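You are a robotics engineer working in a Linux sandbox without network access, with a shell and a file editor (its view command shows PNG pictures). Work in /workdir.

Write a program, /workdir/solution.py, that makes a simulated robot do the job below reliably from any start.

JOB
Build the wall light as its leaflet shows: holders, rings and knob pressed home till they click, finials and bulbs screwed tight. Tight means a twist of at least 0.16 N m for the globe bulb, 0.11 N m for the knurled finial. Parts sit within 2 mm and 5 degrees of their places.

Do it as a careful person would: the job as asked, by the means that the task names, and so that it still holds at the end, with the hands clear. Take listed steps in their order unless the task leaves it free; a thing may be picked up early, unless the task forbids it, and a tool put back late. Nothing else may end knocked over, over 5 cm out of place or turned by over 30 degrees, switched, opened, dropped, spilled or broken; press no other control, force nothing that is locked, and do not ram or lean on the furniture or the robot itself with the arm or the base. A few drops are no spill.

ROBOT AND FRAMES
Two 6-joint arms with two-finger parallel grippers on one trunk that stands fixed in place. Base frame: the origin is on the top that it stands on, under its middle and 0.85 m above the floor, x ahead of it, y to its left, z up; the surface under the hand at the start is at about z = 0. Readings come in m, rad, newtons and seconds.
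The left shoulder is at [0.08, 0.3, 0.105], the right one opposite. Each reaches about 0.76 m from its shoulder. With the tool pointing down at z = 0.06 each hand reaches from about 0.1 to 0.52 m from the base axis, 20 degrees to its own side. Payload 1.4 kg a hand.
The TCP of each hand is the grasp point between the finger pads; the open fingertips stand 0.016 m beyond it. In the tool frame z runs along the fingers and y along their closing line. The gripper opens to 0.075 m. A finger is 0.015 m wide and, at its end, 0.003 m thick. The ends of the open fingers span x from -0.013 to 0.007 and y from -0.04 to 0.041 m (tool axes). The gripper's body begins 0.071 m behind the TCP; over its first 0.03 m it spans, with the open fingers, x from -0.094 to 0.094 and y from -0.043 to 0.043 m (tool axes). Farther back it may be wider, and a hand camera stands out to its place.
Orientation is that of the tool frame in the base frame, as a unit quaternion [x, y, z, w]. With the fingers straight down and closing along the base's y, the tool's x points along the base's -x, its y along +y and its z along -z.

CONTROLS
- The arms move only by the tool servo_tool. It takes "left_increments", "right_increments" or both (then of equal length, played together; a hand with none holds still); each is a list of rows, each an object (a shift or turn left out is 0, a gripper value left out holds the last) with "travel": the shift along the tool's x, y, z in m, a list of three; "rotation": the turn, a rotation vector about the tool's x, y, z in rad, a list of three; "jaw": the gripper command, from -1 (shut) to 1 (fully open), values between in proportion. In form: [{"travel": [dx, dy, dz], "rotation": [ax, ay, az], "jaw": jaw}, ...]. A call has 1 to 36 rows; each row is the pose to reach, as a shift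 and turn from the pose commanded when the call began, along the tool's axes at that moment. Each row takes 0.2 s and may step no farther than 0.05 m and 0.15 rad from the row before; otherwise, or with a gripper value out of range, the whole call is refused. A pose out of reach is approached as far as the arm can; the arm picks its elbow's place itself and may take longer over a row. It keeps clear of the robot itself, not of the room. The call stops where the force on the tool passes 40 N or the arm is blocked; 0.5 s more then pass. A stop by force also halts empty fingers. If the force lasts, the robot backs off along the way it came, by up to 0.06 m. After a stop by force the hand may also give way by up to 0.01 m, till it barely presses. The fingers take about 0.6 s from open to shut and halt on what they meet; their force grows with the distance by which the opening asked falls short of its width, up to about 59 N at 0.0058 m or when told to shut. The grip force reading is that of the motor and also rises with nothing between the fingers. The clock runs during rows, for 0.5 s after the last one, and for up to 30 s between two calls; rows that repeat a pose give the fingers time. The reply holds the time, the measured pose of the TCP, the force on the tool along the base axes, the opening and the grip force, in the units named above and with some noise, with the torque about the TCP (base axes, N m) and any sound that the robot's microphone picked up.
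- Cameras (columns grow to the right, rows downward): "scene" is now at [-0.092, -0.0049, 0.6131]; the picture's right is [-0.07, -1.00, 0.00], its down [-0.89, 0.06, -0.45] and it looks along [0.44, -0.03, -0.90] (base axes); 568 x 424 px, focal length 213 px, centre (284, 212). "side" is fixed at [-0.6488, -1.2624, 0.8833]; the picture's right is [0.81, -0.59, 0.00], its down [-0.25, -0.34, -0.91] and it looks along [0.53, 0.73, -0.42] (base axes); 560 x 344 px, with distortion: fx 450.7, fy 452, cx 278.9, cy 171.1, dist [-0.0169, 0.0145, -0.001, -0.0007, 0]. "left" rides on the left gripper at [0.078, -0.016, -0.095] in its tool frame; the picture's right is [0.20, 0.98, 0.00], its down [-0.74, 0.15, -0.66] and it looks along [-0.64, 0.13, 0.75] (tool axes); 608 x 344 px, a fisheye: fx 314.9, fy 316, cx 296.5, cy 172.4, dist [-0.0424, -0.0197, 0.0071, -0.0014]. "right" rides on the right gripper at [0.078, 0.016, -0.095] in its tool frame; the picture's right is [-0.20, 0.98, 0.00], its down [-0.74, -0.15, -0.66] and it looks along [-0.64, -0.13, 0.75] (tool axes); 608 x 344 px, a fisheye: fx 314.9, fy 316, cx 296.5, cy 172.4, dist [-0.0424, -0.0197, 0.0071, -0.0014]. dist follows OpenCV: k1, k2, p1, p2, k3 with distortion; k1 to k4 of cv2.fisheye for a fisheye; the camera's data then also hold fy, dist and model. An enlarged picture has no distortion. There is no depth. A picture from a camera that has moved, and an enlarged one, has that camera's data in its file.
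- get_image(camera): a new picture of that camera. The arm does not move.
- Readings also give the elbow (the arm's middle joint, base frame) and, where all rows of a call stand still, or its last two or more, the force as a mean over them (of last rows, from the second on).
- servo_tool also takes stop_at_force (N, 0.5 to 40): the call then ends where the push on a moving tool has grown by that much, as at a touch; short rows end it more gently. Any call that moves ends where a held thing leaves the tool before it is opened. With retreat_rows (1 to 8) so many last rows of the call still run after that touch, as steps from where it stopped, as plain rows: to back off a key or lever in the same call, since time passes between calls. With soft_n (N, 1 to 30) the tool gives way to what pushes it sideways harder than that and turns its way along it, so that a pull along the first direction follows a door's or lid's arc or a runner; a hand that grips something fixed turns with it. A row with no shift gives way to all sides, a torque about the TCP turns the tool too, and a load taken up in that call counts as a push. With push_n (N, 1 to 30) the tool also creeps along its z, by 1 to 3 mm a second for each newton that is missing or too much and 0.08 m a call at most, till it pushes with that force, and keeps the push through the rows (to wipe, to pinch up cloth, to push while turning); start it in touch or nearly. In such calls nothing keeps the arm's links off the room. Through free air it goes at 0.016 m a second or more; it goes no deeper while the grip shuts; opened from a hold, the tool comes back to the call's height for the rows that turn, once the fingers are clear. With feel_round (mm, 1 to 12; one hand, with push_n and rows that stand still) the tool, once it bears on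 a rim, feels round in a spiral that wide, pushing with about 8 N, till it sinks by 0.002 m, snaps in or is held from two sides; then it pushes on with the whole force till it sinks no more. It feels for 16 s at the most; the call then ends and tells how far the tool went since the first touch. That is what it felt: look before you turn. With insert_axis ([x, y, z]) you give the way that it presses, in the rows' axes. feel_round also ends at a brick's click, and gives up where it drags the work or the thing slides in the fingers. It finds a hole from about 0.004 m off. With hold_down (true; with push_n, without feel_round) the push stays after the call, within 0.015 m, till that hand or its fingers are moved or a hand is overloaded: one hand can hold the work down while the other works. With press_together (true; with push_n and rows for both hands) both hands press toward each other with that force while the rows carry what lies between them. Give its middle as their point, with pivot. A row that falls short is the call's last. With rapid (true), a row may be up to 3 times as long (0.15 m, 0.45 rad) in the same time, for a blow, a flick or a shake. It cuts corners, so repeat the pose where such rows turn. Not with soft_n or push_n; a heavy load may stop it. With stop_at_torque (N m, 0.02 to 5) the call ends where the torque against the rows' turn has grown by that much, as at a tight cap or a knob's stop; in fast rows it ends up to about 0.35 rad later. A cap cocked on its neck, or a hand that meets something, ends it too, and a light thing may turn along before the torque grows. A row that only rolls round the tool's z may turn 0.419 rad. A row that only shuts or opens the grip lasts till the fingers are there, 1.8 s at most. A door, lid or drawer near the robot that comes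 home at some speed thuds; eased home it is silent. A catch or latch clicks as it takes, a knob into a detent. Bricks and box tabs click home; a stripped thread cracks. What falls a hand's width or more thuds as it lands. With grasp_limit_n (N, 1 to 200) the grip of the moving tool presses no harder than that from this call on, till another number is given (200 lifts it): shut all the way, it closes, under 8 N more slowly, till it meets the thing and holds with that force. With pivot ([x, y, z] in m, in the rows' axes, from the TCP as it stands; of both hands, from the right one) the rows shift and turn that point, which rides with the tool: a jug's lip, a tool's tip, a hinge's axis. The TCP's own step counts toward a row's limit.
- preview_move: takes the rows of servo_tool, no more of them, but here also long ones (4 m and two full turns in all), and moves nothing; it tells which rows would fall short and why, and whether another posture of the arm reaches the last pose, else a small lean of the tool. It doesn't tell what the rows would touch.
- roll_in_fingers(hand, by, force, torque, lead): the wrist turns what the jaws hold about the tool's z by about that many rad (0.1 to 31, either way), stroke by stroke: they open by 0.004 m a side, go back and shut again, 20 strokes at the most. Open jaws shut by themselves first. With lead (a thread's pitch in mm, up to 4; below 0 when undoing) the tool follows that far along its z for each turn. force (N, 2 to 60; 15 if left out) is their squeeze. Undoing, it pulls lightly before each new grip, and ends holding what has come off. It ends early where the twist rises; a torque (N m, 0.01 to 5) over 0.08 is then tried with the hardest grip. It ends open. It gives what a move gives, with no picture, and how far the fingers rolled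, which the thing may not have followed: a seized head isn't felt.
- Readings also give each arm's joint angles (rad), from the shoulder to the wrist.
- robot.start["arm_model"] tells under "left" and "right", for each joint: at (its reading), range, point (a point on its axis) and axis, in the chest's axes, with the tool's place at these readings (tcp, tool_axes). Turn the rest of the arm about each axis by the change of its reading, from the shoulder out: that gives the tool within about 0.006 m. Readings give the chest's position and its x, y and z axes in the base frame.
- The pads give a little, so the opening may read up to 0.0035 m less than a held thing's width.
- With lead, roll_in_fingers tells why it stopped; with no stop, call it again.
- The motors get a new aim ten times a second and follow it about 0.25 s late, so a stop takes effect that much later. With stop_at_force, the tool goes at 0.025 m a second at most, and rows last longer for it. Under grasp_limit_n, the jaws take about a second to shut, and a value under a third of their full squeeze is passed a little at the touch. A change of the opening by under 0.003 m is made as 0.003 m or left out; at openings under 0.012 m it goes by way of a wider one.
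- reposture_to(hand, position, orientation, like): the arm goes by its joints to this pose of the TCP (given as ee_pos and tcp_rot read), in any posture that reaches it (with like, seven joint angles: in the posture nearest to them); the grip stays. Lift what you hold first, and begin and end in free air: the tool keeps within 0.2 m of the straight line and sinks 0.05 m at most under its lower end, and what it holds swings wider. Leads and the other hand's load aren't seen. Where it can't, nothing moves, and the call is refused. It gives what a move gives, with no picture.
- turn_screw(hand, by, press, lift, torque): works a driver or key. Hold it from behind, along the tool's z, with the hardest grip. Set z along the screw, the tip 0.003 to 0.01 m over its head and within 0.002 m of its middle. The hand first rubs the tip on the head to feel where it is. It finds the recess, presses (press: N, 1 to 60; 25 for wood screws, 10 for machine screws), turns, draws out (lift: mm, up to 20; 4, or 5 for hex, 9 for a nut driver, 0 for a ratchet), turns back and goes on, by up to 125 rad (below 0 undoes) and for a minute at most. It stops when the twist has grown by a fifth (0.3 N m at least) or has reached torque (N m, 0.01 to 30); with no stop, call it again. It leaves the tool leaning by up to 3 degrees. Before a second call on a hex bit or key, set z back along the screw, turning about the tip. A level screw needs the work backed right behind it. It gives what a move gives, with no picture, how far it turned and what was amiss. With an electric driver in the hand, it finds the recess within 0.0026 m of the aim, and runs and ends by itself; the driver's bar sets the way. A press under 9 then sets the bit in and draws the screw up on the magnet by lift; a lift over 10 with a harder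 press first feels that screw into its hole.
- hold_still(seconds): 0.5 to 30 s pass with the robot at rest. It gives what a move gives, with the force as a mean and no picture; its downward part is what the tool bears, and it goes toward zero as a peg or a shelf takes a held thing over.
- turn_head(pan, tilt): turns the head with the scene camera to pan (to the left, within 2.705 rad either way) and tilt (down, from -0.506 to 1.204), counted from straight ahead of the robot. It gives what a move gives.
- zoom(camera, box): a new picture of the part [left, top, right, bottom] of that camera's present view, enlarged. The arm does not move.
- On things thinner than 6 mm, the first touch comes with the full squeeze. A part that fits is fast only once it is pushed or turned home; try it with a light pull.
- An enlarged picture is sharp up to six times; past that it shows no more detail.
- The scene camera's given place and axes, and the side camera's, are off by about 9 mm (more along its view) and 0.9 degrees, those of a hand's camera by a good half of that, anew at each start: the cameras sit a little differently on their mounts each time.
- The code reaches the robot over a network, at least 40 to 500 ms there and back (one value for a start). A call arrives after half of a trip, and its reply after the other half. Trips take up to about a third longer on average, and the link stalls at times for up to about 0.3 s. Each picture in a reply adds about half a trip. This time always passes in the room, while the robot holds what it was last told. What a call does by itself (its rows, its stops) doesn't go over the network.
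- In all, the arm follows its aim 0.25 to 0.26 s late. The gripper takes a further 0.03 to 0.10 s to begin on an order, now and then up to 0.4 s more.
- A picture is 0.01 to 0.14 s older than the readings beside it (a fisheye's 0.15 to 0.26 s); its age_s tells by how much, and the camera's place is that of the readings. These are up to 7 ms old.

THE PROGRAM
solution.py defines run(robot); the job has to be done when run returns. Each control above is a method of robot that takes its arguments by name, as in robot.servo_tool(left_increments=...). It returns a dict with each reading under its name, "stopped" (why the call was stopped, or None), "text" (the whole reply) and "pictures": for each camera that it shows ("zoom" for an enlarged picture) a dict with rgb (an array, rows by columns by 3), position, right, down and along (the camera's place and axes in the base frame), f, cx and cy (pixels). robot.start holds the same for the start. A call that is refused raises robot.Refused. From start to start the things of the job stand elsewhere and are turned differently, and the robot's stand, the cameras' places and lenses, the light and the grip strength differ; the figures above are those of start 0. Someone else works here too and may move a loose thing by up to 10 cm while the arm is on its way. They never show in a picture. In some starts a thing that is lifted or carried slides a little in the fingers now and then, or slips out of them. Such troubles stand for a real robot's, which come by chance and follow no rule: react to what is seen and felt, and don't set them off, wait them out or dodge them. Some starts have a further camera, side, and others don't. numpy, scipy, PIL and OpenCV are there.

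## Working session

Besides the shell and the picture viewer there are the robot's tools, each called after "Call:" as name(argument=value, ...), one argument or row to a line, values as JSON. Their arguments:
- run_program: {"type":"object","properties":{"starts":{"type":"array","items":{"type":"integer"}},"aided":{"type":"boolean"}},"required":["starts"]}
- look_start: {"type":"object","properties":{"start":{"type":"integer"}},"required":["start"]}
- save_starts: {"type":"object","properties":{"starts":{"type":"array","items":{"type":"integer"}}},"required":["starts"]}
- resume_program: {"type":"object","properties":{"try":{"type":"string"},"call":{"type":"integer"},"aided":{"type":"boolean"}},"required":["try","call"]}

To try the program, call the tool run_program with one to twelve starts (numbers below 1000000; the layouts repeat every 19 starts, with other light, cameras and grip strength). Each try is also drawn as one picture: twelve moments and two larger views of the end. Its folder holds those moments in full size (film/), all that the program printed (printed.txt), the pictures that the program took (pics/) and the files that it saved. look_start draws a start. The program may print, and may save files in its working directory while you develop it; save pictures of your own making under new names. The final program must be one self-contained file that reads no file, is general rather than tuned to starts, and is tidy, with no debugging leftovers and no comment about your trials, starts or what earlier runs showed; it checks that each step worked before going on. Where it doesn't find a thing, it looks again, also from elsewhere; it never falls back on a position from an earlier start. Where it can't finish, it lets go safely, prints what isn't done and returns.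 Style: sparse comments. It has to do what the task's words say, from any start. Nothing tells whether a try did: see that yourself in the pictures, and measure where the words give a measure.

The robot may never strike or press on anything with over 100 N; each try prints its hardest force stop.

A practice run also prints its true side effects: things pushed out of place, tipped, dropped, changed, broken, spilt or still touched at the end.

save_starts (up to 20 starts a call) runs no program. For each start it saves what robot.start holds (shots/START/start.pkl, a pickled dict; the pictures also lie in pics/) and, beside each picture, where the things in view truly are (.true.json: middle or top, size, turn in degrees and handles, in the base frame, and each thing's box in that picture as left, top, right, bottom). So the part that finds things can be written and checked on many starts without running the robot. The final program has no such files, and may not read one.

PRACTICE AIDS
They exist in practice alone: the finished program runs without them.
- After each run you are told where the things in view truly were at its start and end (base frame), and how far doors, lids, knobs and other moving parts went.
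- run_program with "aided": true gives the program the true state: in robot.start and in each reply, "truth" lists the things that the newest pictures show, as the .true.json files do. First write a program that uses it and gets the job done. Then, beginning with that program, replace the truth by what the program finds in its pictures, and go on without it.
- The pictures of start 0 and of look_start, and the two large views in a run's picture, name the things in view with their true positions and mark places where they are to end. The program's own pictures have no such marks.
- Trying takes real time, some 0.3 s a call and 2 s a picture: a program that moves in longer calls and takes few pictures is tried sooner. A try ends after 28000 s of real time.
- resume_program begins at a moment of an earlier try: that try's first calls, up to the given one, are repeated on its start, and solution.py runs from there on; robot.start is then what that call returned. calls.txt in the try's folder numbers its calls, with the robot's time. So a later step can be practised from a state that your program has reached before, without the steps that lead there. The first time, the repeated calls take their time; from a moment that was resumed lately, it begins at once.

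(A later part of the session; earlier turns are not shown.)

```bash
cd /workdir && cp tmp/a_new.py src/a_geom.py && cat src/a_geom.py src/d_arm.py
```

```text
"""Builds the three-lamp wall light of the leaflet with a two-armed robot."""
import collections
import contextlib
import copy
import functools
import itertools
import math
import cv2
import numpy as np
from scipy.spatial.transform import Rotation

EX, EY, EZ = np.eye(3)
RAD = math.pi / 180


# ---------------------------------------------------------------- geometry

def vec(*v):
    return np.array(v, float)


def norm(v):
    return math.sqrt(float(np.dot(v, v)))


def unit(v):
    return np.asarray(v, float) / (norm(v) + 1e-12)


def cross(a, b):
    return np.array([a[1] * b[2] - a[2] * b[1], a[2] * b[0] - a[0] * b[2], a[0] * b[1] - a[1] * b[0]])


def rot(v):
    return cv2.Rodrigues(np.asarray(v, float))[0]


def rotvec(R):
    return Rotation.from_matrix(R[:3, :3]).as_rotvec()


def pose(R=None, p=None):
    T = np.eye(4)
    if R is not None:
        T[:3, :3] = R
    if p is not None:
        T[:3, 3] = p
    return T


def shift(x=0.0, y=0.0, z=0.0):
    return pose(p=(x, y, z))


def spin(angle):
    return pose(rot(EZ * angle))


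def inv(T):
    return pose(T[:3, :3].T, -T[:3, :3].T @ T[:3, 3])


def apply(T, points):
    return np.asarray(points) @ T[:3, :3].T + T[:3, 3]


def twist(v):
    return pose(rot(v[3:]), v[:3])


def untwist(T):
    return np.r_[T[:3, 3], rotvec(T)]


def rot_of(A, B):
    """The turn from A to B, in A's axes."""
    return cv2.Rodrigues(A[:3, :3].T @ B[:3, :3])[0].ravel()


def adjoint(T):
    """Takes a twist in the frame T to the frame that T is given in."""
    R = T[:3, :3]
    return np.block([[R, np.cross(T[:3, 3], R.T).T], [np.zeros((3, 3)), R]])


def between(a, b):
    """The shortest rotation that takes direction a to direction b."""
    axis = cross(a, b)
    return rot(unit(axis) * math.atan2(norm(axis), np.dot(a, b)))


def angle_of(a, b):
    return math.atan2(norm(cross(a, b)), np.dot(a, b))


def wrap(angle, period=2 * math.pi):
    return (angle + period / 2) % period - period / 2


def heading(angle):
    return vec(math.cos(angle), math.sin(angle), 0)


def along_axis(axis, p):
    """A frame at p whose z is the given axis."""
    axis = unit(axis)
    x = unit(cross(EY if abs(axis[1]) < 0.9 else EX, axis))
    return pose(np.c_[x, cross(axis, x), axis], p)


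def blend(A, B, s):
    return pose(A[:3, :3] @ rot(s * rotvec(A[:3, :3].T @ B[:3, :3])), A[:3, 3] + s * (B[:3, 3] - A[:3, 3]))


# -------------------------------------------------------------- kinematics

class Chain:
    """One arm: waist, three pitch joints, a sideways wrist joint and the roll."""
    UPPER, FORE, FORE_RISE, WRIST, TOOL, CRANK, OFFSET = 0.264, 0.245, 0.06, 0.074, 0.1663, 0.044, 0.02

    def __init__(self, model, chest):
        used = [0, 1, 3, 4, 5, 6]
        self.base = vec(*model['point'][0][:2], model['point'][1][2]) + chest
        self.side = -model['axis'][0][2]
        self.low, self.high = np.array(model['range'])[used].T
        self.used = used

    def frames(self, q):
        """Shoulder, elbow, the two wrist points and the tool's pose."""
        out, lateral = heading(-self.side * q[0]), heading(math.pi / 2 - self.side * q[0])
        link = lambda a: out * math.sin(a) + EZ * math.cos(a)
        shoulder = self.base + out * self.OFFSET
        elbow = shoulder + self.UPPER * link(q[1])
        wrist = elbow + self.FORE * link(q[1] + q[2]) + self.FORE_RISE * link(q[1] + q[2] - math.pi / 2)
        pitch = q[1] + q[2] + q[3]
        centre = wrist + self.WRIST * link(pitch)
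        swing, roll = self.side * (q[4] - math.pi / 2), -self.side * q[5]
        z = link(pitch) * math.cos(swing) + lateral * math.sin(swing)
        x0 = link(pitch + math.pi / 2)
        x = x0 * math.cos(roll) + cross(z, x0) * math.sin(roll)
        return shoulder, elbow, wrist, centre, pose(np.c_[x, cross(z, x), z], centre + self.TOOL * z + self.CRANK * x)

    def fk(self, q):
        return self.frames(q)[4]

    def ik(self, T):
        x, z = T[:3, 0], T[:3, 2]
        w = T[:3, 3] - self.TOOL * z - self.CRANK * x - self.base
        azimuth = math.atan2(w[1], w[0])
        out, lateral = heading(azimuth), heading(azimuth + math.pi / 2)
        swing = math.asin(max(-1, min(1, z @ lateral)))
        pitch = math.atan2(z @ out, z[2]) % (2 * math.pi)
        r = math.hypot(w[0], w[1]) - self.OFFSET - self.WRIST * math.sin(pitch)
        h = w[2] - self.WRIST * math.cos(pitch)
        fore, reach = math.hypot(self.FORE, self.FORE_RISE), math.hypot(r, h)
        c = (reach ** 2 - self.UPPER ** 2 - fore ** 2) / (2 * self.UPPER * fore)
        if abs(c) > 1:
            return None
        bend = math.acos(c)
        q1 = math.atan2(r, h) - math.atan2(fore * math.sin(bend), self.UPPER + fore * c)
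        q2 = bend + math.atan2(self.FORE_RISE, self.FORE)
        x0 = out * math.cos(pitch) - EZ * math.sin(pitch)
        roll = math.atan2(x @ cross(z, x0), x @ x0)
        return vec(-self.side * azimuth, q1, q2, pitch - q1 - q2, self.side * swing + math.pi / 2, -self.side * roll)

    def axes(self, q):
        """A point on each joint's axis, the axes, and the tool's pose."""
        shoulder, elbow, wrist, centre, T = self.frames(q)
        lateral = heading(math.pi / 2 - self.side * q[0])
        axes = [-self.side * EZ, lateral, lateral, lateral, self.side * cross(centre - wrist, lateral) / self.WRIST,
                -self.side * T[:3, 2]]
        return np.array([self.base, shoulder, elbow, wrist, centre, centre]), np.array(axes), T

    def jacobian(self, q):
        """Shift of the TCP and turn of the tool, in the base's axes, for each joint."""
        points, axes, T = self.axes(q)
        return np.c_[np.cross(axes, T[:3, 3] - points), axes].T

    def weight(self, q):
        """Roughly the torque of gravity on each joint."""
        a, b, pitch = q[1], q[1] + q[2], q[1] + q[2] + q[3]
        swing, roll, up, out = self.side * (q[4] - math.pi / 2), -self.side * q[5], math.cos(pitch), math.sin(pitch)
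        upper, fore, wrist = self.UPPER * math.sin(a), self.FORE * math.sin(b) - self.FORE_RISE * math.cos(b), self.WRIST * out
        hand = 0.8 * (self.TOOL - 0.11)
        fourth = hand * out * math.cos(swing) + 1.175 * wrist
        third = fourth + 2.05 * fore
        return 9.8 * vec(0, third + 3.15 * upper, third, fourth, self.side * hand * up * math.sin(swing), 0)

    def margin(self, q):
        return -1.0 if q is None else min((q - self.low).min(), (self.high - q).min())


def tool_pose(p, yaw, lean=0.0):
    """Fingers down, the camera looking along yaw; lean tips the fingers that way."""
    return pose(rot(EZ * yaw) @ rot(EY * (math.pi - lean)), p)


# -------------------------------------------------------------------- arms

class Trouble(Exception):
    pass


def fisheye_pixel(lens, d):
    r = math.hypot(d[0], d[1]) + 1e-9
    a = math.atan2(r, d[2])
    a *= 1 + sum(k * a ** (2 * i + 2) for i, k in enumerate(lens['dist']))
    return vec(lens['f'] * a * d[0] / r + lens['cx'], lens['fy'] * a * d[1] / r + lens['cy'])


class Arm:
    """Moves one arm in true coordinates; its reading errors are learnt with its own camera."""
    PLAY = vec(2.6, 0.7, 0.5, 0.7, 0.8, 1.2) * 1e-3
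    DRAG = vec(4, 6, 7.5, 5.5, 5, 5) * 1e-3
    STIFF = vec(80, 80, 80, 10, 10, 10)
    # joint offsets, sag per N m, the mount's twist and the camera's twist
    USUAL = np.r_[np.zeros(6), 0, 6e-4, 1.5e-3, 4.5e-3, 0.011, 0, 0, 0, -0.004, 0, -0.014, 0, np.zeros(6)]
    DOUBT = np.r_[0.012, 0.012, 0.016, 0.05, 0.035, 0.04, 1e-6, 4e-4, 1.5e-3, 2e-3, 3e-3, 1e-6,
                  0.015, 0.011, 0.005, 0.007, 0.009, 0.01, 0.004, 0.004, 0.006, 0.006, 0.006, 0.004]

    def __init__(self, robot, name):
        self.robot, self.name = robot, name
        self.chain = Chain(robot.start['arm_model'][name], vec(*robot.start['chest position']))
        self.lens = robot.start['pictures'][name]
        self.body = Space([rod(0 * EZ, vec(*robot.start['pictures']['scene']['position']), 0.03), drum(np.eye(4), 0.06, 0, 0.04),
                           *(s for k in (1, -1) for s in mount_solids(shift(*self.chain.base[:2] * (1, k)), 0.007))])
        self.q, self.slack, self.bias = None, np.zeros(6), np.zeros(6)
        self.held, self.hold, self.gap, self.heard, self.refused = None, None, 0.075, '', []
        self.note(robot.start)
        self.command = self.chain.fk(self.q)
        self.plain_eye = inv(self.command) @ camera_pose(self.lens)
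        self.sights, self.cov, self.wood = [], np.diag(self.DOUBT ** 2), WOOD
        self.adopt(self.USUAL.copy())

    def adopt(self, x):
        self.x = x
        self.mount = pose(p=self.chain.base) @ twist(x[12:18]) @ pose(p=-self.chain.base)
        self.unmount, self.eye = inv(self.mount), twist(x[18:]) @ self.plain_eye
        self.foot = shift(*apply(self.mount, self.chain.base)[:2])

    def note(self, reply):
        get = lambda key: reply[f'{self.name}_{key}']
        q = self.chain.ik(pose(Rotation.from_quat(get('tcp_rot')).as_matrix(), get('ee_pos')))
        self.moved_to(vec(*get('joint angles'))[self.chain.used] if q is None else q)
        self.reply, self.opening = reply, get('opening')
        self.force, self.torque = vec(*get('ft_force')), vec(*get('ft_torque'))

    def moved_to(self, q):
        if self.q is not None:
            self.slack = np.clip(self.slack + (q - self.q) / (self.PLAY + 0.001), -1, 1)
        self.q = q

    def bent(self, q, slack=0.0):
        return q + self.x[:6] + self.x[6:12] * self.chain.weight(q) - self.PLAY * slack

    def pose_at(self, q, slack=0.0):
        return self.mount @ self.chain.fk(self.bent(q, slack))

    @property
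    def tool(self):
        return self.pose_at(self.q, self.slack)

    def solve(self, T, margin=0.03):
        """The joint readings at which the tool is truly at T, or None."""
        q = self.chain.ik(self.unmount @ T)
        if q is None or self.chain.margin(q - self.x[:6]) < margin - 0.02:
            return None
        q = q - self.x[:6]
        q = q - self.x[6:12] * self.chain.weight(q)
        return q if self.chain.margin(q) >= margin else None

    def sensitivity(self, q, slack=0.0):
        """The camera's pose and its twist, about the origin, for each number of the model."""
        points, axes, T = self.chain.axes(self.bent(q, slack))
        joints = adjoint(self.mount) @ np.c_[np.cross(points, axes), axes].T
        T = self.mount @ T
        return T @ self.eye, np.c_[joints, joints * self.chain.weight(q),
                                   adjoint(self.mount @ pose(p=self.chain.base)), adjoint(T)]

    def learn(self, fit, T=None):
        """Refits the model with one more sight of a thing at T, or of the fingers."""
        floor = vec(4, 4, 4, 30, 20, 15) * 1e-4 if T is not None else vec(4, 2, 5, 20, 20, 20) * 1e-4
        weight = np.linalg.inv(4 * np.linalg.inv(fit.info + np.eye(6)) + np.diag(floor ** 2))
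        self.sights.append((fit.view.q, fit.view.slack, fit.C, T, weight))
        for _ in range(3):
            H, b = np.diag(self.DOUBT ** -2.0), (self.USUAL - self.x) / self.DOUBT ** 2
            for q, slack, C, T, weight in self.sights:
                if T is None:
                    error, A = untwist(self.eye @ C), np.eye(6, 24, 18)
                else:
                    camera, A = self.sensitivity(q, slack)
                    error, A = untwist(inv(T) @ camera @ C), adjoint(inv(T)) @ A
                H, b = H + A.T @ weight @ A, b - A.T @ weight @ error
            self.cov = np.linalg.inv(H)
            self.adopt(self.x + self.cov @ b)

    def look(self, point, radius):
        """An enlarged picture of the ball round point, with the fingers masked."""
        d = apply(inv(self.tool @ self.eye), point)
        centre = np.clip(fisheye_pixel(self.lens, d), (12, 4), (596, 340))
        half = min(max(self.lens['f'] * math.atan(radius / norm(d)), 50), 210)
        size = np.minimum((half, 0.6 * half), np.minimum(centre, vec(608, 344) - centre))
        box = [int(round(v)) for v in np.r_[centre - size, centre + size]]
        view = View(self.robot.zoom(camera=self.name, box=box)['pictures']['zoom'])
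        q = self.chain.ik(view.told @ inv(self.plain_eye))
        if q is not None:
            self.moved_to(q)
        view.q, view.slack, view.wood = self.q, self.slack, self.wood
        view.T, A = self.sensitivity(self.q, self.slack)
        repeat = adjoint(self.tool) * vec(4, 4, 4, 15, 15, 15) * 1e-4
        view.cov = A @ self.cov @ A.T + repeat @ repeat.T
        for corners in finger_hulls(self.opening):
            view.block(apply(view.T @ inv(self.eye), corners))
        return view

    def load(self):
        """Points of what the fingers hold, in the tool's frame, as balls of no size."""
        if self.held:
            return np.c_[apply(self.hold, self.held.kind.rim), np.zeros(len(self.held.kind.rim))]

    def rows(self, poses, **jaw):
        moves = [untwist(inv(self.command) @ T).round(7).tolist() for T in poses]
        return {self.name + '_increments': [dict(travel=v[:3], rotation=v[3:], **jaw) for v in moves]}

    def allows(self, path):
        """Would the robot's own guard let the arm run through these joint waypoints?"""
        poses = self.spaced([q + self.bias for q in path], 0.04)
        try:
            return 'would meet' not in self.robot.preview_move(**self.rows(poses[::-1 - len(poses) // 36][::-1]))['text']
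        except self.robot.Refused:
            return True

    def play(self, poses, gap=None, **options):
        """Plays commanded poses, given as the arm reads them; tells why it stopped, if it did."""
        if gap is not None:
            self.gap = min(max(gap, 0.0), 0.075)
        for first in range(0, len(poses), 36):
            batch, jaw = poses[first:first + 36], {} if gap is None else {'jaw': self.gap / 0.0375 - 1}
            reply = self.robot.servo_tool(**self.rows(batch, **jaw), **options)
            self.command = batch[-1]
            self.note(reply)
            self.heard += reply['text'].lower()
            stopped = reply['stopped'] or ('out of reach' if 'out of reach' in reply['text'] else None)
            if stopped:
                self.relax()
                return stopped
        return None

    def relax(self):
        """Commands the pose that the arm is in."""
        self.command = self.chain.fk(self.q + self.bias)
        try:
            self.note(self.robot.reposture_to(hand=self.name, position=self.command[:3, 3].tolist(), orientation=Rotation
                                              .from_matrix(self.command[:3, :3]).as_quat().tolist()))
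        except self.robot.Refused:
            pass

    def spaced(self, path, pace, turn=0.14):
        """Rows along joint waypoints, easing in and out."""
        path = [self.chain.ik(self.command)] + list(path)
        fine = np.array([path[0]] + [a + (b - a) * s for a, b in zip(path, path[1:])
                                     for s in np.linspace(0, 1, 2 + int(abs(b - a).max() / 0.02))[1:]])
        poses = [self.chain.fk(q) for q in fine]
        steps = [max(norm(B[:3, 3] - A[:3, 3]) / pace, norm(rot_of(A, B)) / turn) for A, B in zip(poses, poses[1:])]
        done = np.r_[0, np.cumsum(steps)] + 1e-9 * np.arange(len(poses))
        widths = [0.5] + [1] * math.ceil(done[-1] - 1.4) + [0.6, 0.3] if done[-1] > 1.4 else [1] * math.ceil(done[-1])
        marks = np.cumsum(widths) / sum(widths) * done[-1]
        return [self.chain.fk([np.interp(m, done, column) for column in fine.T]) for m in marks]

    def follow(self, path, rest=1, **options):
        """Runs through joint waypoints, leading the last one by the joints' drag."""
        last = path[-1] - ([self.q] + path)[-2]
        way = np.where(abs(last) > 0.03, np.sign(last), 0)
        self.slack = np.where(way, way, self.slack)
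        rows = self.spaced(path[:-1] + [path[-1] + self.bias + self.DRAG * way], 0.04)
        stopped = self.play(rows + rows[-1:] * rest, **options)
        return stopped or self.arrived(path[-1], way, 0.7)

    def arrived(self, goal, way, gain):
        """Learns the sag from a move through free air, unless something has held the arm back."""
        if abs(goal - self.q).max() > 0.06:
            self.relax()
            return 'held back'
        self.bias = (self.bias + gain * abs(way) * (goal - self.q)).clip(-0.04, 0.04)
        return None

    def glide(self, *poses, pace=0.012, turn=0.14, push=0.0, free=True, rest=1, **options):
        """Moves in straight lines through true poses, leading each joint by its drag; push presses down at the end."""
        start, at, path, way = self.tool, self.q, [], np.zeros(6)
        for goal in poses:
            count = 1 + int(max(norm(goal[:3, 3] - start[:3, 3]) / 0.008, norm(rot_of(start, goal)) / 0.06))
            for k in range(count):
                want = self.solve(blend(start, goal, (k + 1) / count), 0.0)
                if want is None:
                    return 'out of reach'
                want = want + self.PLAY * self.slack
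                want = want + self.PLAY * (np.clip(self.slack + (want - self.q) / 0.001, -1, 1) - self.slack)
                way = np.where(abs(want - at) > 0.0008, np.sign(want - at), 0)
                path.append(want + self.bias + self.DRAG * way)
                at = np.where(way, want, at)
            start = goal
        if push:
            path.append(path[-1] - push * self.chain.jacobian(want)[2] / self.STIFF)
        rows = self.spaced(path, pace, turn)
        stopped = self.play(rows + rows[-1:] * rest, **options)
        return stopped or (self.arrived(want, way, 0.6) if free else None)

    def settle(self, T, tolerance, point=0 * EZ, tries=4):
        """Brings a point of the tool to within tolerance, sideways, of where it is at T."""
        for _ in range(tries):
            off = apply(self.tool, point) - apply(T, point)
            if norm(off[:2]) < tolerance and abs(off[2]) < 0.0015 and norm(rot_of(self.tool, T)) < 0.008:
                break
            self.glide(T, rest=0)

    def grip(self, squeeze):
        self.play([self.command] * 2, 0.0, grasp_limit_n=squeeze)

    def open(self, gap):
        if abs(gap - self.gap) > 0.002:
            self.play([self.command], gap)
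```

```bash
cd /workdir && cat src/e_space.py src/g_survey.py
```

```text
# --------------------------------------------------------------- clearance

def solid(T, half, round_xy=0.0, round_all=0.0, weight=1.0, wall=2.0):
    """A rounded box or tube; the gap to it counts weight times, so that floors may be neared."""
    return np.r_[T[:3, :3].ravel(), T[:3, 3], half, round_xy, round_all, weight, wall / 2]


def slab(T, low, high, weight=1.0):
    return solid(T @ pose(p=(vec(*low) + high) / 2), (vec(*high) - low) / 2, weight=weight)


def drum(T, r, low, high, weight=1.0, wall=2.0):
    return solid(T @ shift(z=(low + high) / 2), (0, 0, (high - low) / 2), r, 0, weight, wall)


def rod(a, b, r):
    return solid(along_axis(b - a + 1e-9, (a + b) / 2), (0, 0, norm(b - a) / 2), 0, r)


def finger_points():
    points = []
    for z in (15.5, 12, 8, 3, -4, -13, -22, -33, -46, -60):
        back = np.interp(z, (-60, -45, 15.5), (-94, -62, -10))
        thick = np.interp(z, (-60, -41, -13, 13), (27, 19.5, 7.8, 3.2))
        for x in np.linspace(back, 6.5, 4 + int((6.5 - back) / 20)):
            points += [(x, y, z, np.interp(z, (-60, -13, 8), (8, 2.5, 0))) for y in (0, thick)]
    return mm(*points)


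FINGER = finger_points()
HAND = mm(*[(x, y, -86, 15) for x in (-80, -56, -32, -8) for y in (-29, 0, 29)],
          *[(-44, 0, z, 36) for z in (-122, -150, -178)], *[(x, 0, -122 + 0.1 * x, 15) for x in (5, 25, 45, 65)],
          (88, -14, -112, 19), (88, 14, -112, 19))


class Space:
    """Solids to keep clear of."""
    FAR = 0.04

    def __init__(self, solids):
        s = np.array(solids, np.float32)
        self.turn, self.centre, self.half = s[:, :9].reshape(-1, 3, 3), s[:, 9:12], s[:, 12:15]
        self.round_xy, self.round_all, self.weight, self.wall = s[:, 15:].T
        size = self.half + self.round_all[:, None] + np.outer(self.round_xy, (1, 1, 0))
        size = (abs(self.turn) @ size[..., None])[..., 0] + self.FAR
        self.low, self.high = self.centre - size, self.centre + size

    def gap(self, balls):
        """The least gap to any of these balls (x, y, z, radius), up to FAR."""
        p, r = balls[:, :3].astype(np.float32), balls[:, 3:].astype(np.float32)
        near = np.flatnonzero(((p + r).max(0) > self.low).all(1) & ((p - r).min(0) < self.high).all(1))
        if not len(near):
            return self.FAR
        d = abs((p - self.centre[near, None]) @ self.turn[near]) - self.half[near, None]
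        x, y, z = d[..., 0], d[..., 1], d[..., 2]
        flat = np.hypot(np.maximum(x, 0), np.maximum(y, 0)) + np.minimum(np.maximum(x, y), 0) - self.round_xy[near, None]
        flat = abs(flat + self.wall[near, None]) - self.wall[near, None]
        d = np.hypot(np.maximum(flat, 0), np.maximum(z, 0)) + np.minimum(np.maximum(flat, z), 0) - r.T
        return min(self.FAR, float(((d.min(1) - self.round_all[near]) * self.weight[near]).min()))

    def hand_gap(self, arm, q, opening, load=None, T=None):
        """The gap round the arm at q, where its tool is at T, with load's balls (in the tool's frame) in its fingers."""
        frames = _, elbow, wrist, _, told = arm.chain.frames(q)
        T = arm.pose_at(q) if T is None else T
        fore = apply(T @ inv(told), wrist + np.outer((0, 0.3, 0.6), elbow - wrist))
        balls = hand_balls(T, opening, load)
        return min(guard_gap(arm, frames, opening), self.gap(balls[len(HAND):]),
                   self.gap(np.concatenate([balls[:len(HAND)], np.column_stack([fore, (0.04,) * 3])])))


def hand_balls(T, opening, load=None):
    tips = FINGER + (0, opening / 2, 0, 0)
    balls = np.concatenate([HAND, tips, tips * (1, -1, 1, 1)] + ([] if load is None else [load]))
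    balls[:, :3] = apply(T, balls[:, :3])
    return balls


def mount_solids(foot, more=0.0, weight=1.0):
    return [drum(foot, 0.044 + more, 0, 0.14 + more, weight)] + [
        slab(foot, mm(-28, -y, 0) - (more, 2 * more, 0), mm(28, y, z) + more * vec(1, 2, 1), weight)
        for y, z in ((110, 12), (94, 34), (78, 56), (62, 78))]


def guard_gap(arm, frames, opening):
    """Roughly the room left till the robot's own guard, which goes by the readings, stops the hand."""
    shoulder, elbow, _, _, T = frames
    x, y, _ = T[:3, 3] - 0.07 * T[:3, 2]
    if math.hypot(x - arm.chain.base[0], abs(y) - abs(arm.chain.base[1])) > 0.26 and math.hypot(x, y) > 0.22:
        return Space.FAR
    balls, upper = hand_balls(T, opening), elbow - shoulder
    d = balls[:, :3] - shoulder
    d -= np.outer(np.clip(d @ upper / (upper @ upper), 0, 1), upper)
    gap = min((np.linalg.norm(d, axis=1) - balls[:, 3]).min() - 0.03, arm.body.gap(balls))
    return Space.FAR if gap > 0.035 else 0.6 * (gap + 0.012)


def arm_solids(arm):
    shoulder, elbow, wrist, centre, T = arm.chain.frames(arm.q + arm.x[:6])
    p, T = apply(arm.mount, [shoulder, elbow, wrist, centre]), arm.mount @ T
    return [rod(a, b, 0.045) for a, b in zip(p, p[1:])] + [
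        slab(T, mm(-94, -62, -170), mm(8, 62, -45)), slab(T, mm(-62, -58, -45), mm(8, 58, 16)),
        slab(T, mm(0, -35, -135), mm(107, 35, -93))]


def tucked(waist):
    return vec(waist, -0.1, 1.55, 1.3, math.pi / 2, 0)


def route(arm, space, goal, opening, load=None, margin=0.02):
    """Joint waypoints from where the arm is to goal, or None."""
    start, levers = arm.q, vec(0.4, 0.45, 0.35, 0.24, 0.2, 0.12)
    length = lambda a, b: norm((a - b) * levers)
    ends = [(q, min(margin, space.hand_gap(arm, q, opening, load)) - 0.001) for q in (start, goal)]
    known = {}

    def clear(a, b):
        key = a.tobytes(), b.tobytes()
        if key not in known:
            steps = np.linspace(0, 1, 2 + int(length(a, b) / 0.008))
            known[key] = all(
                space.hand_gap(arm, q, opening, load) >= min(margin, *(g + 0.2 * length(q, e) for e, g in ends))
                for q in (a + s * (b - a) for s in np.r_[steps[::7], steps]))
        return known[key]

    def exits(q):
        T = arm.pose_at(q)
        lifts = [arm.solve(S, -0.3) for h in (0.03, 0.07) for S in (shift(z=h) @ T, T @ shift(z=-h))]
        lifts = [np.clip(v, arm.chain.low + 0.03, arm.chain.high - 0.03) for v in lifts if v is not None]
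        raised = [q - vec(0, a, b, 0, 0, 0) for a, b in ((0.12, 0), (0.28, 0), (0, 0.2), (0.15, 0.3))]
        return [q] + [v for v in lifts + raised + [tucked(q[0])] if arm.chain.margin(v) > 0.02]

    rng = np.random.default_rng(0)
    outs, ins = exits(start), exits(goal)
    middles = [tucked((start[0] + goal[0]) / 2) + rng.normal(size=6) * (0.3, 0.3, 0.3, 0.3, 0.4, 0.7) for _ in range(8)]
    paths = [[start, a, b, goal] for a in outs for b in ins]
    detours = [[start, a, m, b, goal] for m in middles if arm.chain.margin(m) > 0.05 for a in outs for b in ins]
    for group in (paths, detours):
        for path in sorted(group, key=lambda p: sum(length(a, b) + 0.01 * (a is not b) for a, b in zip(p, p[1:]))):
            if all(a is b or clear(a, b) for a, b in zip(path, path[1:])):
                return [b for a, b in zip(path, path[1:]) if a is not b]
    return None


# ------------------------------------------------------------------ survey

class Surveyor:
    """Gets the arms about, learns their errors and finds the parts."""

    def __init__(self, robot):
        self.robot = robot
        self.arms = [Arm(robot, name) for name in ('left', 'right')]
        self.bench = Bench(robot, self.arms)
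        self.rng, self.busy = np.random.default_rng(0), self.arms[0]

    def travel(self, arm, goal, margin=0.02, gap=None, rest=1, then=()):
        """Takes the arm round what is in its way; False where there is no way, or none onward to the postures then."""
        space, opening = self.bench.space(arm, [arm.held]), max(arm.opening, gap or 0)
        for least in (margin, margin / 2, 0.003):
            path = route(arm, space, goal, opening, arm.load(), least)
            if path:
                close = any(guard_gap(arm, arm.chain.frames(q), opening) < Space.FAR for q in (goal, *then))
                return (not close or arm.allows([*path, *then])) and not arm.follow(path, rest=rest, gap=gap)
        return False

    def park(self, arm):
        goal = tucked(-1.6 if arm.name == 'left' else -1.3)
        if abs(arm.q - goal).max() > 0.1 and not self.travel(arm, goal, 0.03):
            raise Trouble(f'the {arm.name} arm finds no way to its rest')

    def make_room(self, arm):
        """Gives this arm its turn; the stops of the other one may have changed its commanded pose."""
        if arm is not self.busy:
            self.park(self.busy)
            self.busy = arm
            arm.relax()

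    def stand_over(self, arm, point, distance, axis=None):
        """Goes where the hand's camera sees point over the fingers: steeply, or aslant along an axis."""
        found = []
        for lean in np.arange(-20, 41, 10) * RAD:
            for yaw in np.arange(24) * math.pi / 12:
                for far in (distance, 1.3 * distance):
                    T = tool_pose(point, yaw, lean) @ pose(p=-arm.eye[:3, 3] - far * vec(-0.37, 0, 0.93))
                    q = arm.solve(T, 0.06)
                    if q is not None:
                        slant = 0 if axis is None else 3 * max(0, 0.5 - abs(T[:3, :3] @ vec(-0.37, 0, 0.93) @ axis))
                        found.append((abs(lean + 0.15) + 2 * far / distance + 0.25 * abs(q - arm.q).max() + slant, q))
        space = self.bench.space(arm)
        clear = (q for _, q in sorted(found, key=lambda f: f[0]) if space.hand_gap(arm, q, 0.075) > 0.02)
        return any(self.travel(arm, q, gap=0.075, rest=2) for q in itertools.islice(clear, 3))

    def view_from_hand(self, arm, point, radius):
        view = arm.look(point, radius)
        self.bench.mask(view, arm)
        return view

    def calibrate(self, arm, sights=11):
        """Looks at the board from the postures that tell most about the arm's errors."""
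        bench, rng = self.bench, self.rng
        self.make_room(arm)
        space, centre = bench.space(arm), apply(bench.board, mm(0, 5, 20))
        postures = []
        for _ in range(20000):
            steep, bearing = rng.uniform(0.1, 0.95), rng.uniform(0, 2 * math.pi)
            sight = heading(bearing) * math.sin(steep) - EZ * math.cos(steep)
            aim = unit((rng.uniform(-0.45, -0.25), rng.uniform(-0.3, 0.3), 1))
            R = rot(sight * rng.uniform(0, 2 * math.pi)) @ between(aim, sight)
            q = arm.solve(pose(R, centre - sight * rng.uniform(0.24, 0.4) - R @ arm.eye[:3, 3]), 0.08)
            if q is not None and space.hand_gap(arm, q, 0.075) > 0.035:
                postures.append((q, adjoint(inv(bench.board)) @ arm.sensitivity(q)[1] / vec(6, 6, 8, 40, 25, 20)[:, None] * 1e4))
                if len(postures) == 200:
                    break
        good, colours = 0, []
        for _ in range(2 * sights):
            if good == sights or not postures:
                break
            worth = [np.linalg.slogdet(np.eye(6) + A @ arm.cov @ A.T)[1] - 0.25 * abs(q - arm.q).max() for q, A in postures]
            if not self.travel(arm, postures.pop(int(np.argmax(worth)))[0], 0.03, gap=0.075, rest=2):
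                continue
            view = self.view_from_hand(arm, centre, 0.15)
            fit = find(view, BOARD, bench.board, 1e-4 * np.eye(6), tries=12000 if good < 3 else 2000)
            log('sight', arm.name, fit and round(fit.quality, 2), fit and untwist(inv(bench.board) @ fit.T) * 1e3)
            if fit and fit.quality > 0.45:
                arm.learn(fit, bench.board)
                colours.append(view.wood_colour())
                good += 1
                if good in (3, 6, 9):
                    self.view_fingers(arm, (0.075, 0.04, 0.015)[good // 3 - 1])
        colours = [c for c in colours if c is not None]
        arm.wood = np.median(colours, 0) if colours else bench.wood
        log('model', arm.name, arm.x * 1e3, arm.wood)
        if good < 5:
            raise Trouble(f'the {arm.name} hand cannot see the board')

    def view_fingers(self, arm, gap):
        if abs(gap - arm.opening) > 0.003:
            arm.play([arm.command] * 4, gap)
        view = arm.look(apply(arm.tool, mm(0, 0, -5)), 0.03 + gap / 2)
        view.blocked[:], view.cov = 0, np.zeros((6, 6))
        fit = find(view, finger_shape(arm.opening), view.T @ inv(arm.eye), np.linalg.cholesky(arm.cov[18:, 18:]) * 1.5)
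        log('fingers', fit and round(fit.quality, 2), fit and untwist(arm.eye @ fit.C) * 1e3)
        if fit and fit.quality > 0.5:
            arm.learn(fit)

    def survey(self):
        bench = self.bench
        for arm in self.arms:
            self.park(arm)
        if not any(bench.find_board() for _ in range(3)):
            raise Trouble('the backboard is not to be seen')
        log('board', bench.board[:3, 3], bench.fix, [T[:2] for T, _, _ in bench.trays])
        for arm in self.arms[::-1]:
            self.calibrate(arm)
        self.overlook((PLATE, *ROUND_KINDS))
        high = bench.ends[1]
        for x, y in ((0.12, high - 0.07), (0.14, high - 0.22), (0.3, high - 0.08), (0.3, high - 0.2)):
            self.scan(vec(x, y, 0.01), (PLATE, *ROUND_KINDS) if x > 0.2 else ROUND_KINDS)
        for _ in self.searches(bench.missing, bench.board[:3, 3]):
            if not bench.missing():
                break
        bench.surveyed = True

    def overlook(self, kinds):
        """Looks the bench over with the head."""
        self.park(self.busy)
        low, high = self.bench.ends
        for x, y in itertools.product((0.33, 0.11), np.linspace(high - 0.11, low + 0.11, 4)):
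            self.bench.take_in(self.bench.look(vec(x, y, 0), 0.125), [k for k in kinds if k is not PLATE or x > 0.2])

    def scan(self, point, kinds):
        """Looks round a point with the nearer hand."""
        arm = min(self.arms, key=lambda arm: norm(arm.foot[:2, 3] - point[:2]))
        self.make_room(arm)
        if self.stand_over(arm, point, 0.26):
            self.bench.take_in(self.view_from_hand(arm, point, 0.13), kinds)

    def searches(self, wanted, near):
        """Looks for the kinds that wanted() names, ever farther from near; pauses before each look."""
        low, high = self.bench.ends
        grid = [vec(x, y, 0.01) for x in (0.07, 0.22, 0.37) for y in np.linspace(low + 0.03, high - 0.03, 7)]
        yield
        self.scan(vec(*near[:2], 0.01), wanted())
        yield
        self.overlook(wanted())
        for point in sorted(grid, key=lambda p: norm(p - near)):
            yield
            self.scan(point, wanted())
```

```bash
cd /workdir && cat src/h_handler.py
```

```text
# ---------------------------------------------------------------- handling

TIP, HOVER, SET_RISE, MOST_LEAN, DETOUR, SHAVES = 0.016, 0.035, 0.025, 54, 1.0, (0.001, -0.002, -0.005)
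Stance = collections.namedtuple('Stance', 'cost tool gap')
Plan = collections.namedtuple('Plan', 'cost arm thing clasp pick target put')


def cheapest(options):
    return min(filter(None, options), key=lambda option: option.cost, default=None)


@functools.cache
def clasps(kind, most_lean):
    """The tool's poses in the frame of a part that it holds, with their costs; for a mere move, lean hardly counts."""
    move = most_lean > MOST_LEAN
    options = [((0.1 if move else 1) * abs(lean * RAD) + 0.15 * k + abs(skew), lean * RAD, skew, depth)
               for lean in range(-174, 181, 6) if abs(lean) <= most_lean for k, depth in enumerate(kind.depths)
               for skew in ((0, -0.6, 0.6) if move and kind is BULB else (0,))]
    return [(cost, tool_pose(EZ * kind.grip, 0, lean) @ spin(skew) @ shift(x=0.002, z=depth - TIP))
            for cost, lean, skew, depth in sorted(options)]


def ways_round(kind, T):
    """The part's pose turned about its axis in each way that it may be taken, with a cost."""
    if kind is PLATE:
        return [(T, 0), (T @ spin(math.pi), 0)]
    if T[2, 2] > 0.9 or T[2, 2] < -0.9:
        return [(T @ spin(k * math.pi / 12), 0) for k in range(24)]
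    y = unit(cross(EZ, T[:3, 2]))
    T = pose(np.c_[cross(y, T[:3, 2]), y, T[:3, 2]], T[:3, 3])
    return [(T @ spin(half + a), abs(a)) for half in (0, math.pi) for a in (0, -0.25, 0.25, -0.5, 0.5)]


def nearest_like(kind, T, target):
    """The target, turned about its axis to be as like T as it can."""
    x = inv(target)[:3, :3] @ between(T[:3, 2], target[:3, 2]) @ T[:3, 0]
    turn = math.atan2(x[1], x[0])
    return target @ spin(round(turn / math.pi) * math.pi if kind is PLATE else turn)


class Handler(Surveyor):
    """Picks parts up and sets them down."""

    def __init__(self, robot):
        super().__init__(robot)
        self.least, self.lost_at, self.stances = SHAVES[0], None, {}

    def stance(self, arm, space, kind, T, G, rise):
        """The handiest pose of the tool for a part at T, held at G, that is free for a straight rise."""
        key = arm, T.tobytes(), G.tobytes(), rise, self.least
        if key not in self.stances:
            self.stances[key] = self.best_stance(arm, space, kind, T, G, rise, self.least)
        return self.stances[key]

    @staticmethod
    def best_stance(arm, space, kind, T, G, rise, least):
        options, best = [], Stance(math.inf, None, None)
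        tight = lambda gap: (max(0, 0.009 - gap) / 0.008) ** 2 if gap > least else math.inf
        for turned, cost in ways_round(kind, T):
            tool = turned @ G
            q = arm.solve(tool, 0.05) if tool[2, 2] < -0.35 else None
            top = None if q is None else arm.solve(shift(z=rise) @ tool, 0.04)
            if top is not None and all(abs(top - refused).max() > 0.15 for refused in arm.refused):
                cramped = max(0, 0.15 - min(arm.chain.margin(q), arm.chain.margin(top)))
                options.append((cost + 1.5 * (1 + tool[2, 2]) + 3 * cramped + 0.1 * abs(q[5]), tool, q, top))
        for cost, tool, q, top in sorted(options, key=lambda o: o[0]):
            if cost >= best.cost - 0.02:
                break
            sight = np.linspace(apply(tool, arm.eye[:3, 3]), tool[:3, 3], 12)[:-2] + 0.5 * rise * EZ
            cost += 0.5 * (space.gap(np.c_[sight, np.full(10, 0.006)]) < 0)
            for extra, play in ((0, 0.016), (0.1, 0.01), (0.25, 0.006), (0.5, 0.0045)):
                opening, gap = min(0.075, kind.width + play), Space.FAR
                for s in (0, 0.15, 0.35, 0.65, 1):
                    if cost + extra + tight(gap) < best.cost - 0.02:
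                        gap = min(gap, space.hand_gap(arm, q + s * (top - q), opening, T=shift(z=s * rise) @ tool))
                if cost + extra + tight(gap) < best.cost - 0.02:
                    best = Stance(cost + extra + tight(gap), tool, opening)
                if gap < least - 0.04:
                    break
        return best if best.gap else None

    def plan(self, arm, thing, targets, rise, most_lean, start=None):
        """The handiest way for this arm to take a thing, from where it is or from start, straight to a (cost, pose) target."""
        kind, space, best = thing.kind, self.bench.space(arm, [thing], others=False), None
        doubt = 0.3 * thing.strikes + 2 * max(0, 0.7 - thing.score)
        for cost, G in clasps(kind, most_lean):
            for more, target in targets:
                more += doubt + cost
                pick = (best is None or more < best.cost) and self.stance(arm, space, kind, thing.T if start is None else start, G, HOVER)
                put = pick and (best is None or more + pick.cost < best.cost) and self.stance(arm, space, kind, target, G, rise)
                best = cheapest([best, put and Plan(more + pick.cost + put.cost, arm, thing, G, pick, target, put)])
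        return best

    def rests(self, thing, arms, lying):
        """Poses on clear ground, handy for these arms, in which a thing may stand, or lie with its top toward the last arm."""
        bench, kind, spots = self.bench, thing.kind, []
        space = Space(bench.furniture() + [s for t in bench.things if t is not thing for s in t.solids()])
        for xy in (vec(x, y) for x in np.arange(0.1, bench.back, 0.02) for y in np.arange(*bench.ends, 0.02)):
            reach = [norm(xy - arm.foot[:2, 3]) for arm in arms]
            floors = {bench.floor(xy + d) for d in itertools.product((-0.035, 0.035), repeat=2)}
            if min(reach) > 0.19 and max(reach) < 0.48 and norm(xy) > 0.17 and len(floors) == 1:
                gap = space.gap(np.array([[*xy, bench.floor(xy) + 0.025, 0.02]]))
                cost = 3 * max(abs(r - 0.3) for r in reach) + 15 * (Space.FAR - gap) + 0.3 * norm(xy - thing.centre[:2])
                if gap > kind.radius - 0.008:
                    spots.append((cost + 0.2 * (lying and not bench.floor(xy)), xy))
        used = []
        for _, xy in sorted(spots, key=lambda s: s[0]):
            if len(used) < 4 and all(norm(xy - other) > 0.05 for other in used):
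                used.append(xy)
                bearing = math.atan2(*(arms[-1].foot[:2, 3] - xy)[::-1])
                postures = [(t * RAD, bearing + a) for t in kind.lies[:1] for a in (0, -1, 1)] if lying else [(0, 0)]
                for T in (kind.resting(xy, bench.floor(xy), *posture) for posture in postures):
                    if (lying or kind is not BULB) and space.gap(np.c_[apply(T, kind.rim), np.zeros(len(kind.rim))]) > 0.006:
                        yield T

    def detour(self, thing, ideal, direct, lying):
        """The handiest way to set a thing down where direct(thing, pose) has a plan for it, or where it can be stood up."""
        def onward(rest):
            if thing.kind is BULB or not lying:
                return direct(thing, rest)
            xy = thing.kind.centre(rest)[:2]
            return self.plan(ideal.arm, thing, [(DETOUR + ideal.cost, thing.kind.resting(xy, self.bench.floor(xy)))], SET_RISE, 90, rest)

        plans = []
        for arm in self.arms:
            space = self.bench.space(arm, [thing], others=False)
            if any(self.stance(arm, space, thing.kind, thing.T, G, HOVER) for _, G in clasps(thing.kind, 180)):
                ways = [(onward(rest), rest) for rest in self.rests(thing, (arm, ideal.arm), lying)]
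                targets = [(DETOUR + way.cost + 0.02 * k, rest) for k, (way, rest) in enumerate(ways) if way]
                plans.append(self.plan(arm, thing, targets, SET_RISE, 180))
        return cheapest(plans)

    def handiest(self, thing, target, rise):
        """The plan that suits target best, wherever the thing is now; a closer shave where there is no other."""
        self.stances = {}
        for self.least in SHAVES:
            plan = cheapest(self.plan(arm, thing, [(0, target)], rise, MOST_LEAN, target) for arm in self.arms)
            if plan:
                return plan
        raise Trouble(f'no hand reaches the place of the {thing.kind.name}')

    def choose(self, things, target, rise, spare_lean):
        """The next move with one of these things: straight to target where that is handy, else to a rest on the way."""
        ideal = self.handiest(things[0], target, rise)
        for k, self.least in enumerate(SHAVES[SHAVES.index(self.least):]):
            lean = min(MOST_LEAN, abs(math.asin(ideal.clasp[0, 2])) / RAD + spare_lean + 12 * k + 1)
            direct = lambda thing, start=None: cheapest(self.plan(arm, thing, [(0, target)], rise, lean, start) for arm in self.arms)
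            plan = cheapest(map(direct, things))
            for lying, bearable in ((False, 1.5), (True, 3.5)):
                if plan is None or plan.cost > ideal.cost + bearable:
                    plan = cheapest([plan, *(self.detour(thing, ideal, direct, lying) for thing in things)])
            if plan:
                return plan
        return None

    def inspect(self, arm, thing):
        """Looks at a thing from close by."""
        kind = thing.kind
        distance, radius = (0.3, 0.16) if kind is PLATE else (0.17, kind.height / 2 + 0.03)
        axis = thing.T[:3, 2] if kind is HOLDER and not thing.upright else None
        if self.stand_over(arm, thing.centre, distance, axis):
            return self.refind(arm, thing, self.view_from_hand(arm, thing.centre, radius), thorough=True)
        thing.sure = True
        return True

    def refind(self, arm, thing, view, thorough=False):
        """Corrects a thing's pose from a close view; True where it is about as it was thought to be."""
        kind, before, bench = thing.kind, copy.copy(thing), self.bench
        fits = [rest_fit(view, kind, thing.T, 0.003, tries=1500)]
        if kind is not PLATE and bench.open_ground(thing.centre[:2]) and (thorough or not fits[0] or fits[0].score < 0.6):
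            others = [(t.kind, t.T) for t in bench.things if t is not thing and t.score > 0.55]
            fits += spot(view, kind, bench.floor, lambda xy: np.linalg.norm(xy - before.centre[:2], axis=-1) < 0.025, others, 2)
        fit = max(filter(None, fits), key=lambda f: f.score, default=None)
        log('refind', kind.name, [f and round(f.score, 2) for f in fits], fit and (kind.centre(fit.T) - before.centre) * 1e3, fit and fit.T[:3, 2], fit and fit.sure)
        if not fit or fit.score < 0.5:
            self.lose(thing, before.centre)
            return False
        thing.seen(fit)
        return norm(thing.centre - before.centre) < 0.008 and angle_of(thing.T[:3, 2], before.T[:3, 2]) < 0.25

    def lose(self, thing, point):
        self.bench.things.remove(thing)
        self.lost_at = point

    def take(self, plan):
        """Shuts the fingers on the planned thing; False where it has to be planned anew."""
        arm, thing, kind = plan.arm, plan.thing, plan.thing.kind
        self.make_room(arm)
        if not thing.upright and (thing.sharpness < 3500 or not thing.sure) and not self.inspect(arm, thing):
            return False
        taken, planned = plan.pick.tool @ inv(plan.clasp), arm.solve(shift(z=HOVER) @ plan.pick.tool)
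        above = arm.solve(shift(z=HOVER) @ nearest_like(kind, taken, thing.T) @ plan.clasp, 0.01)
        wide = min(0.075, plan.pick.gap + 0.02 * (guard_gap(arm, arm.chain.frames(planned), 0.075) > 0.015))
        if above is None or not self.travel(arm, above, gap=wide, rest=2, then=[arm.solve(plan.pick.tool)]):
            arm.refused.append(planned)
            return False
        view = self.view_from_hand(arm, thing.centre, 0.11 if kind is PLATE else max(kind.radius, kind.height / 2) + 0.02)
        if not self.refind(arm, thing, view):
            return False
        tool = nearest_like(kind, taken, thing.T) @ plan.clasp
        reach = min(HOVER, kind.height - kind.grip + kind.depths[0] + 0.004 if thing.upright else kind.radius + 0.012)
        stopped = arm.glide(shift(z=reach) @ tool, gap=plan.pick.gap)
        arm.settle(shift(z=reach) @ tool, 0.001)
        stopped = stopped or arm.glide(shift(z=0.004) @ tool, pace=0.008) or arm.glide(tool, rest=0)
        log('at part', stopped, (arm.tool[:3, 3] - tool[:3, 3]) * 1e3, arm.force)
        if not stopped and arm.tool[2, 3] - tool[2, 3] < 0.005:
            arm.settle(tool, 0.001, tries=2)
        if not stopped and norm(arm.tool[:3, 3] - tool[:3, 3]) < 0.0035:
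            hold = inv(arm.tool) @ nearest_like(kind, taken, thing.T)
            arm.grip(kind.squeeze)
            log('gripped', arm.opening, arm.reply[arm.name + '_grip_force'], (arm.tool[:3, 3] - tool[:3, 3]) * 1e3)
            if -0.005 < arm.opening - kind.width < 0.002:
                arm.held, arm.hold = thing, centred(kind, hold)
                return True
            arm.open(plan.pick.gap)
        else:
            arm.refused.append(planned)
        arm.glide(shift(z=HOVER) @ tool)
        thing.sharpness, thing.strikes = 1, thing.strikes + 1
        return False

    def pick(self, plan):
        if self.take(plan):
            plan.arm.glide(shift(z=0.012) @ plan.arm.tool, shift(z=HOVER) @ plan.arm.tool)
        return self.holding(plan.arm)

    def holding(self, arm):
        """Is the part still in the fingers? One that has slipped out is forgotten."""
        if arm.held and arm.opening < arm.held.kind.width - 0.007:
            log('LOST', arm.held.kind.name, arm.opening, arm.tool[:3, 3] * 1e3)
            self.lose(arm.held, arm.tool[:3, 3])
            arm.held = None
        return arm.held is not None

    def sight_held(self, arm):
        """Measures how the part sits in the fingers."""
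        kind = arm.held.kind
        size = 0.1 if kind is PLATE else max(kind.radius, kind.height / 2) + 0.012
        view = arm.look(apply(arm.tool @ arm.hold, EZ * kind.height / 2), size)
        view.cov = np.zeros((6, 6))
        about = adjoint(inv(arm.hold) @ pose(p=apply(arm.hold, EZ * kind.grip)))
        for doubt in (1, 4):
            spread = about * vec(0.0012 * doubt, 0.0005, 0.001 * doubt, 0.008, 0.03 * doubt, 0.008)
            fit = find(view, kind.shape, view.T @ inv(arm.eye) @ arm.hold, spread, tries=1500 * doubt)
            log('held', kind.name, fit and round(fit.quality, 2), fit and fit.count, fit and np.linalg.solve(about, untwist(inv(arm.hold) @ arm.eye @ fit.C)) * 1e3)
            if fit and fit.quality > 0.45:
                arm.hold = arm.eye @ fit.C
                return True
        return False

    def carry(self, arm, target, rise):
        """Brings the held part over target and measures it there; gives the stance, or None."""
        for _ in range(4):
            hold = arm.hold
            stance = self.best_stance(arm, self.bench.space(arm, [arm.held]), arm.held.kind, target, inv(hold), rise, self.least - 0.004)
            if stance is None:
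                break
            above = arm.solve(shift(z=rise) @ stance.tool)
            arrived = self.travel(arm, above, rest=2, then=[arm.solve(stance.tool)])
            if not self.holding(arm):
                break
            if not arrived:
                arm.refused.append(above)
            elif not self.sight_held(arm) or norm(arm.hold[:3, 3] - hold[:3, 3]) < 0.003:
                return stance
        return None

    def tool_for(self, arm, target):
        """The tool's pose, the nearest to its present one, that puts the held part at target."""
        return nearest_like(arm.held.kind, arm.tool @ arm.hold, target) @ inv(arm.hold)

    def release(self, arm, rise):
        """Opens the fingers as far as they have room, and lifts them off."""
        thing, tool, space = arm.held, arm.tool, self.bench.space(arm, [arm.held])
        gap = max((thing.kind.width + play for play in (0.012, 0.008, 0.0045)),
                  key=lambda gap: min(0.003, space.hand_gap(arm, arm.q, gap)) + 0.05 * gap)
        thing.T, arm.held = tool @ arm.hold, None
        arm.open(gap)
        log('release', gap, arm.opening)
        if arm.glide(shift(z=0.01) @ tool, shift(z=rise) @ tool):
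            arm.glide(tool @ shift(z=-rise))

    def set_down(self, arm, targets):
        """Sets the held part down in the first of these poses that the arm can reach."""
        thing = arm.held
        for target in targets:
            if self.carry(arm, target, SET_RISE):
                tool = self.tool_for(arm, target)
                arm.glide(shift(z=0.005) @ tool)
                arm.settle(shift(z=0.005) @ tool, 0.002, tries=2)
                stopped = arm.glide(shift(z=-0.002) @ tool, pace=0.004, free=False)
                log('set down', (arm.tool[:3, 3] - tool[:3, 3]) * 1e3, arm.force)
                if stopped or arm.tool[2, 3] - tool[2, 3] > 0.007:
                    arm.glide(shift(z=SET_RISE) @ tool)
                elif self.holding(arm):
                    self.release(arm, SET_RISE)
                    thing.T = shift(*(thing.centre - thing.kind.centre(target))[:2]) @ target
            if not self.holding(arm):
                return
        raise Trouble(f'there is no place to put the {thing.kind.name} down')

    def resorts(self, arm):
        """All poses in which the held part might be set down, the one that it came from last."""
        return itertools.chain(self.rests(arm.held, [arm], False), self.rests(arm.held, [arm], True), [arm.held.T])

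    def fetch(self, kind, target, rise, spare_lean):
        """Ends with a part of this kind in a hand that can set it at target."""
        bench, searches, tries = self.bench, None, 0
        while tries < 16:
            if kind in bench.missing():
                searches = searches or self.searches(lambda: [kind], target[:3, 3] if self.lost_at is None else self.lost_at)
                any(kind not in bench.missing() for _ in searches)
            things = sorted((t for t in bench.loose(kind) if t.likely), key=lambda t: t.strikes - t.score)
            if not things:
                raise Trouble(f'no {kind.name} is to be found')
            plan, refusals = self.choose(things, target, rise, spare_lean), sum(len(arm.refused) for arm in self.arms)
            if plan is None:
                log('no plan', kind.name, [t.centre * 1e3 for t in things])
                self.make_room(min(self.arms, key=lambda arm: norm(arm.foot[:3, 3] - things[0].centre)))
                things[0].strikes += 2
                self.inspect(self.busy, things[0])
            else:
                log('plan', kind.name, plan.arm.name, 'direct' * (plan.target is target), 'cost %.2f' % plan.cost, plan.thing.centre * 1e3, 'lean %.0f' % (math.atan2(plan.clasp[0, 2], -plan.clasp[2, 2]) / RAD), '%.2f %.3f %.2f %.3f' % (plan.pick.cost, plan.pick.gap, plan.put.cost, plan.put.gap), kind.centre(plan.target) * 1e3, self.least)
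                if self.pick(plan):
                    if plan.target is target:
                        return plan
                    self.set_down(plan.arm, itertools.chain([plan.target], self.resorts(plan.arm)))
            tries += 0.3 if sum(len(arm.refused) for arm in self.arms) > refusals else 1
        raise Trouble(f'the {kind.name} will not come to hand')


def centred(kind, hold):
    """How a part at hold, in the tool's frame, sits once the fingers have shut on it."""
    at = apply(hold, EZ * kind.grip)
    R = hold[:3, :3]
    if kind is PLATE:
        R = between(R[:, 1], EY * np.sign(R[1, 1])) @ R
    elif kind is not BULB:
        R = between(R[:, 2], unit(R[:, 2] * (1, 0, 1))) @ R
    return pose(R, at * (1, 0, 1)) @ shift(z=-kind.grip)
```

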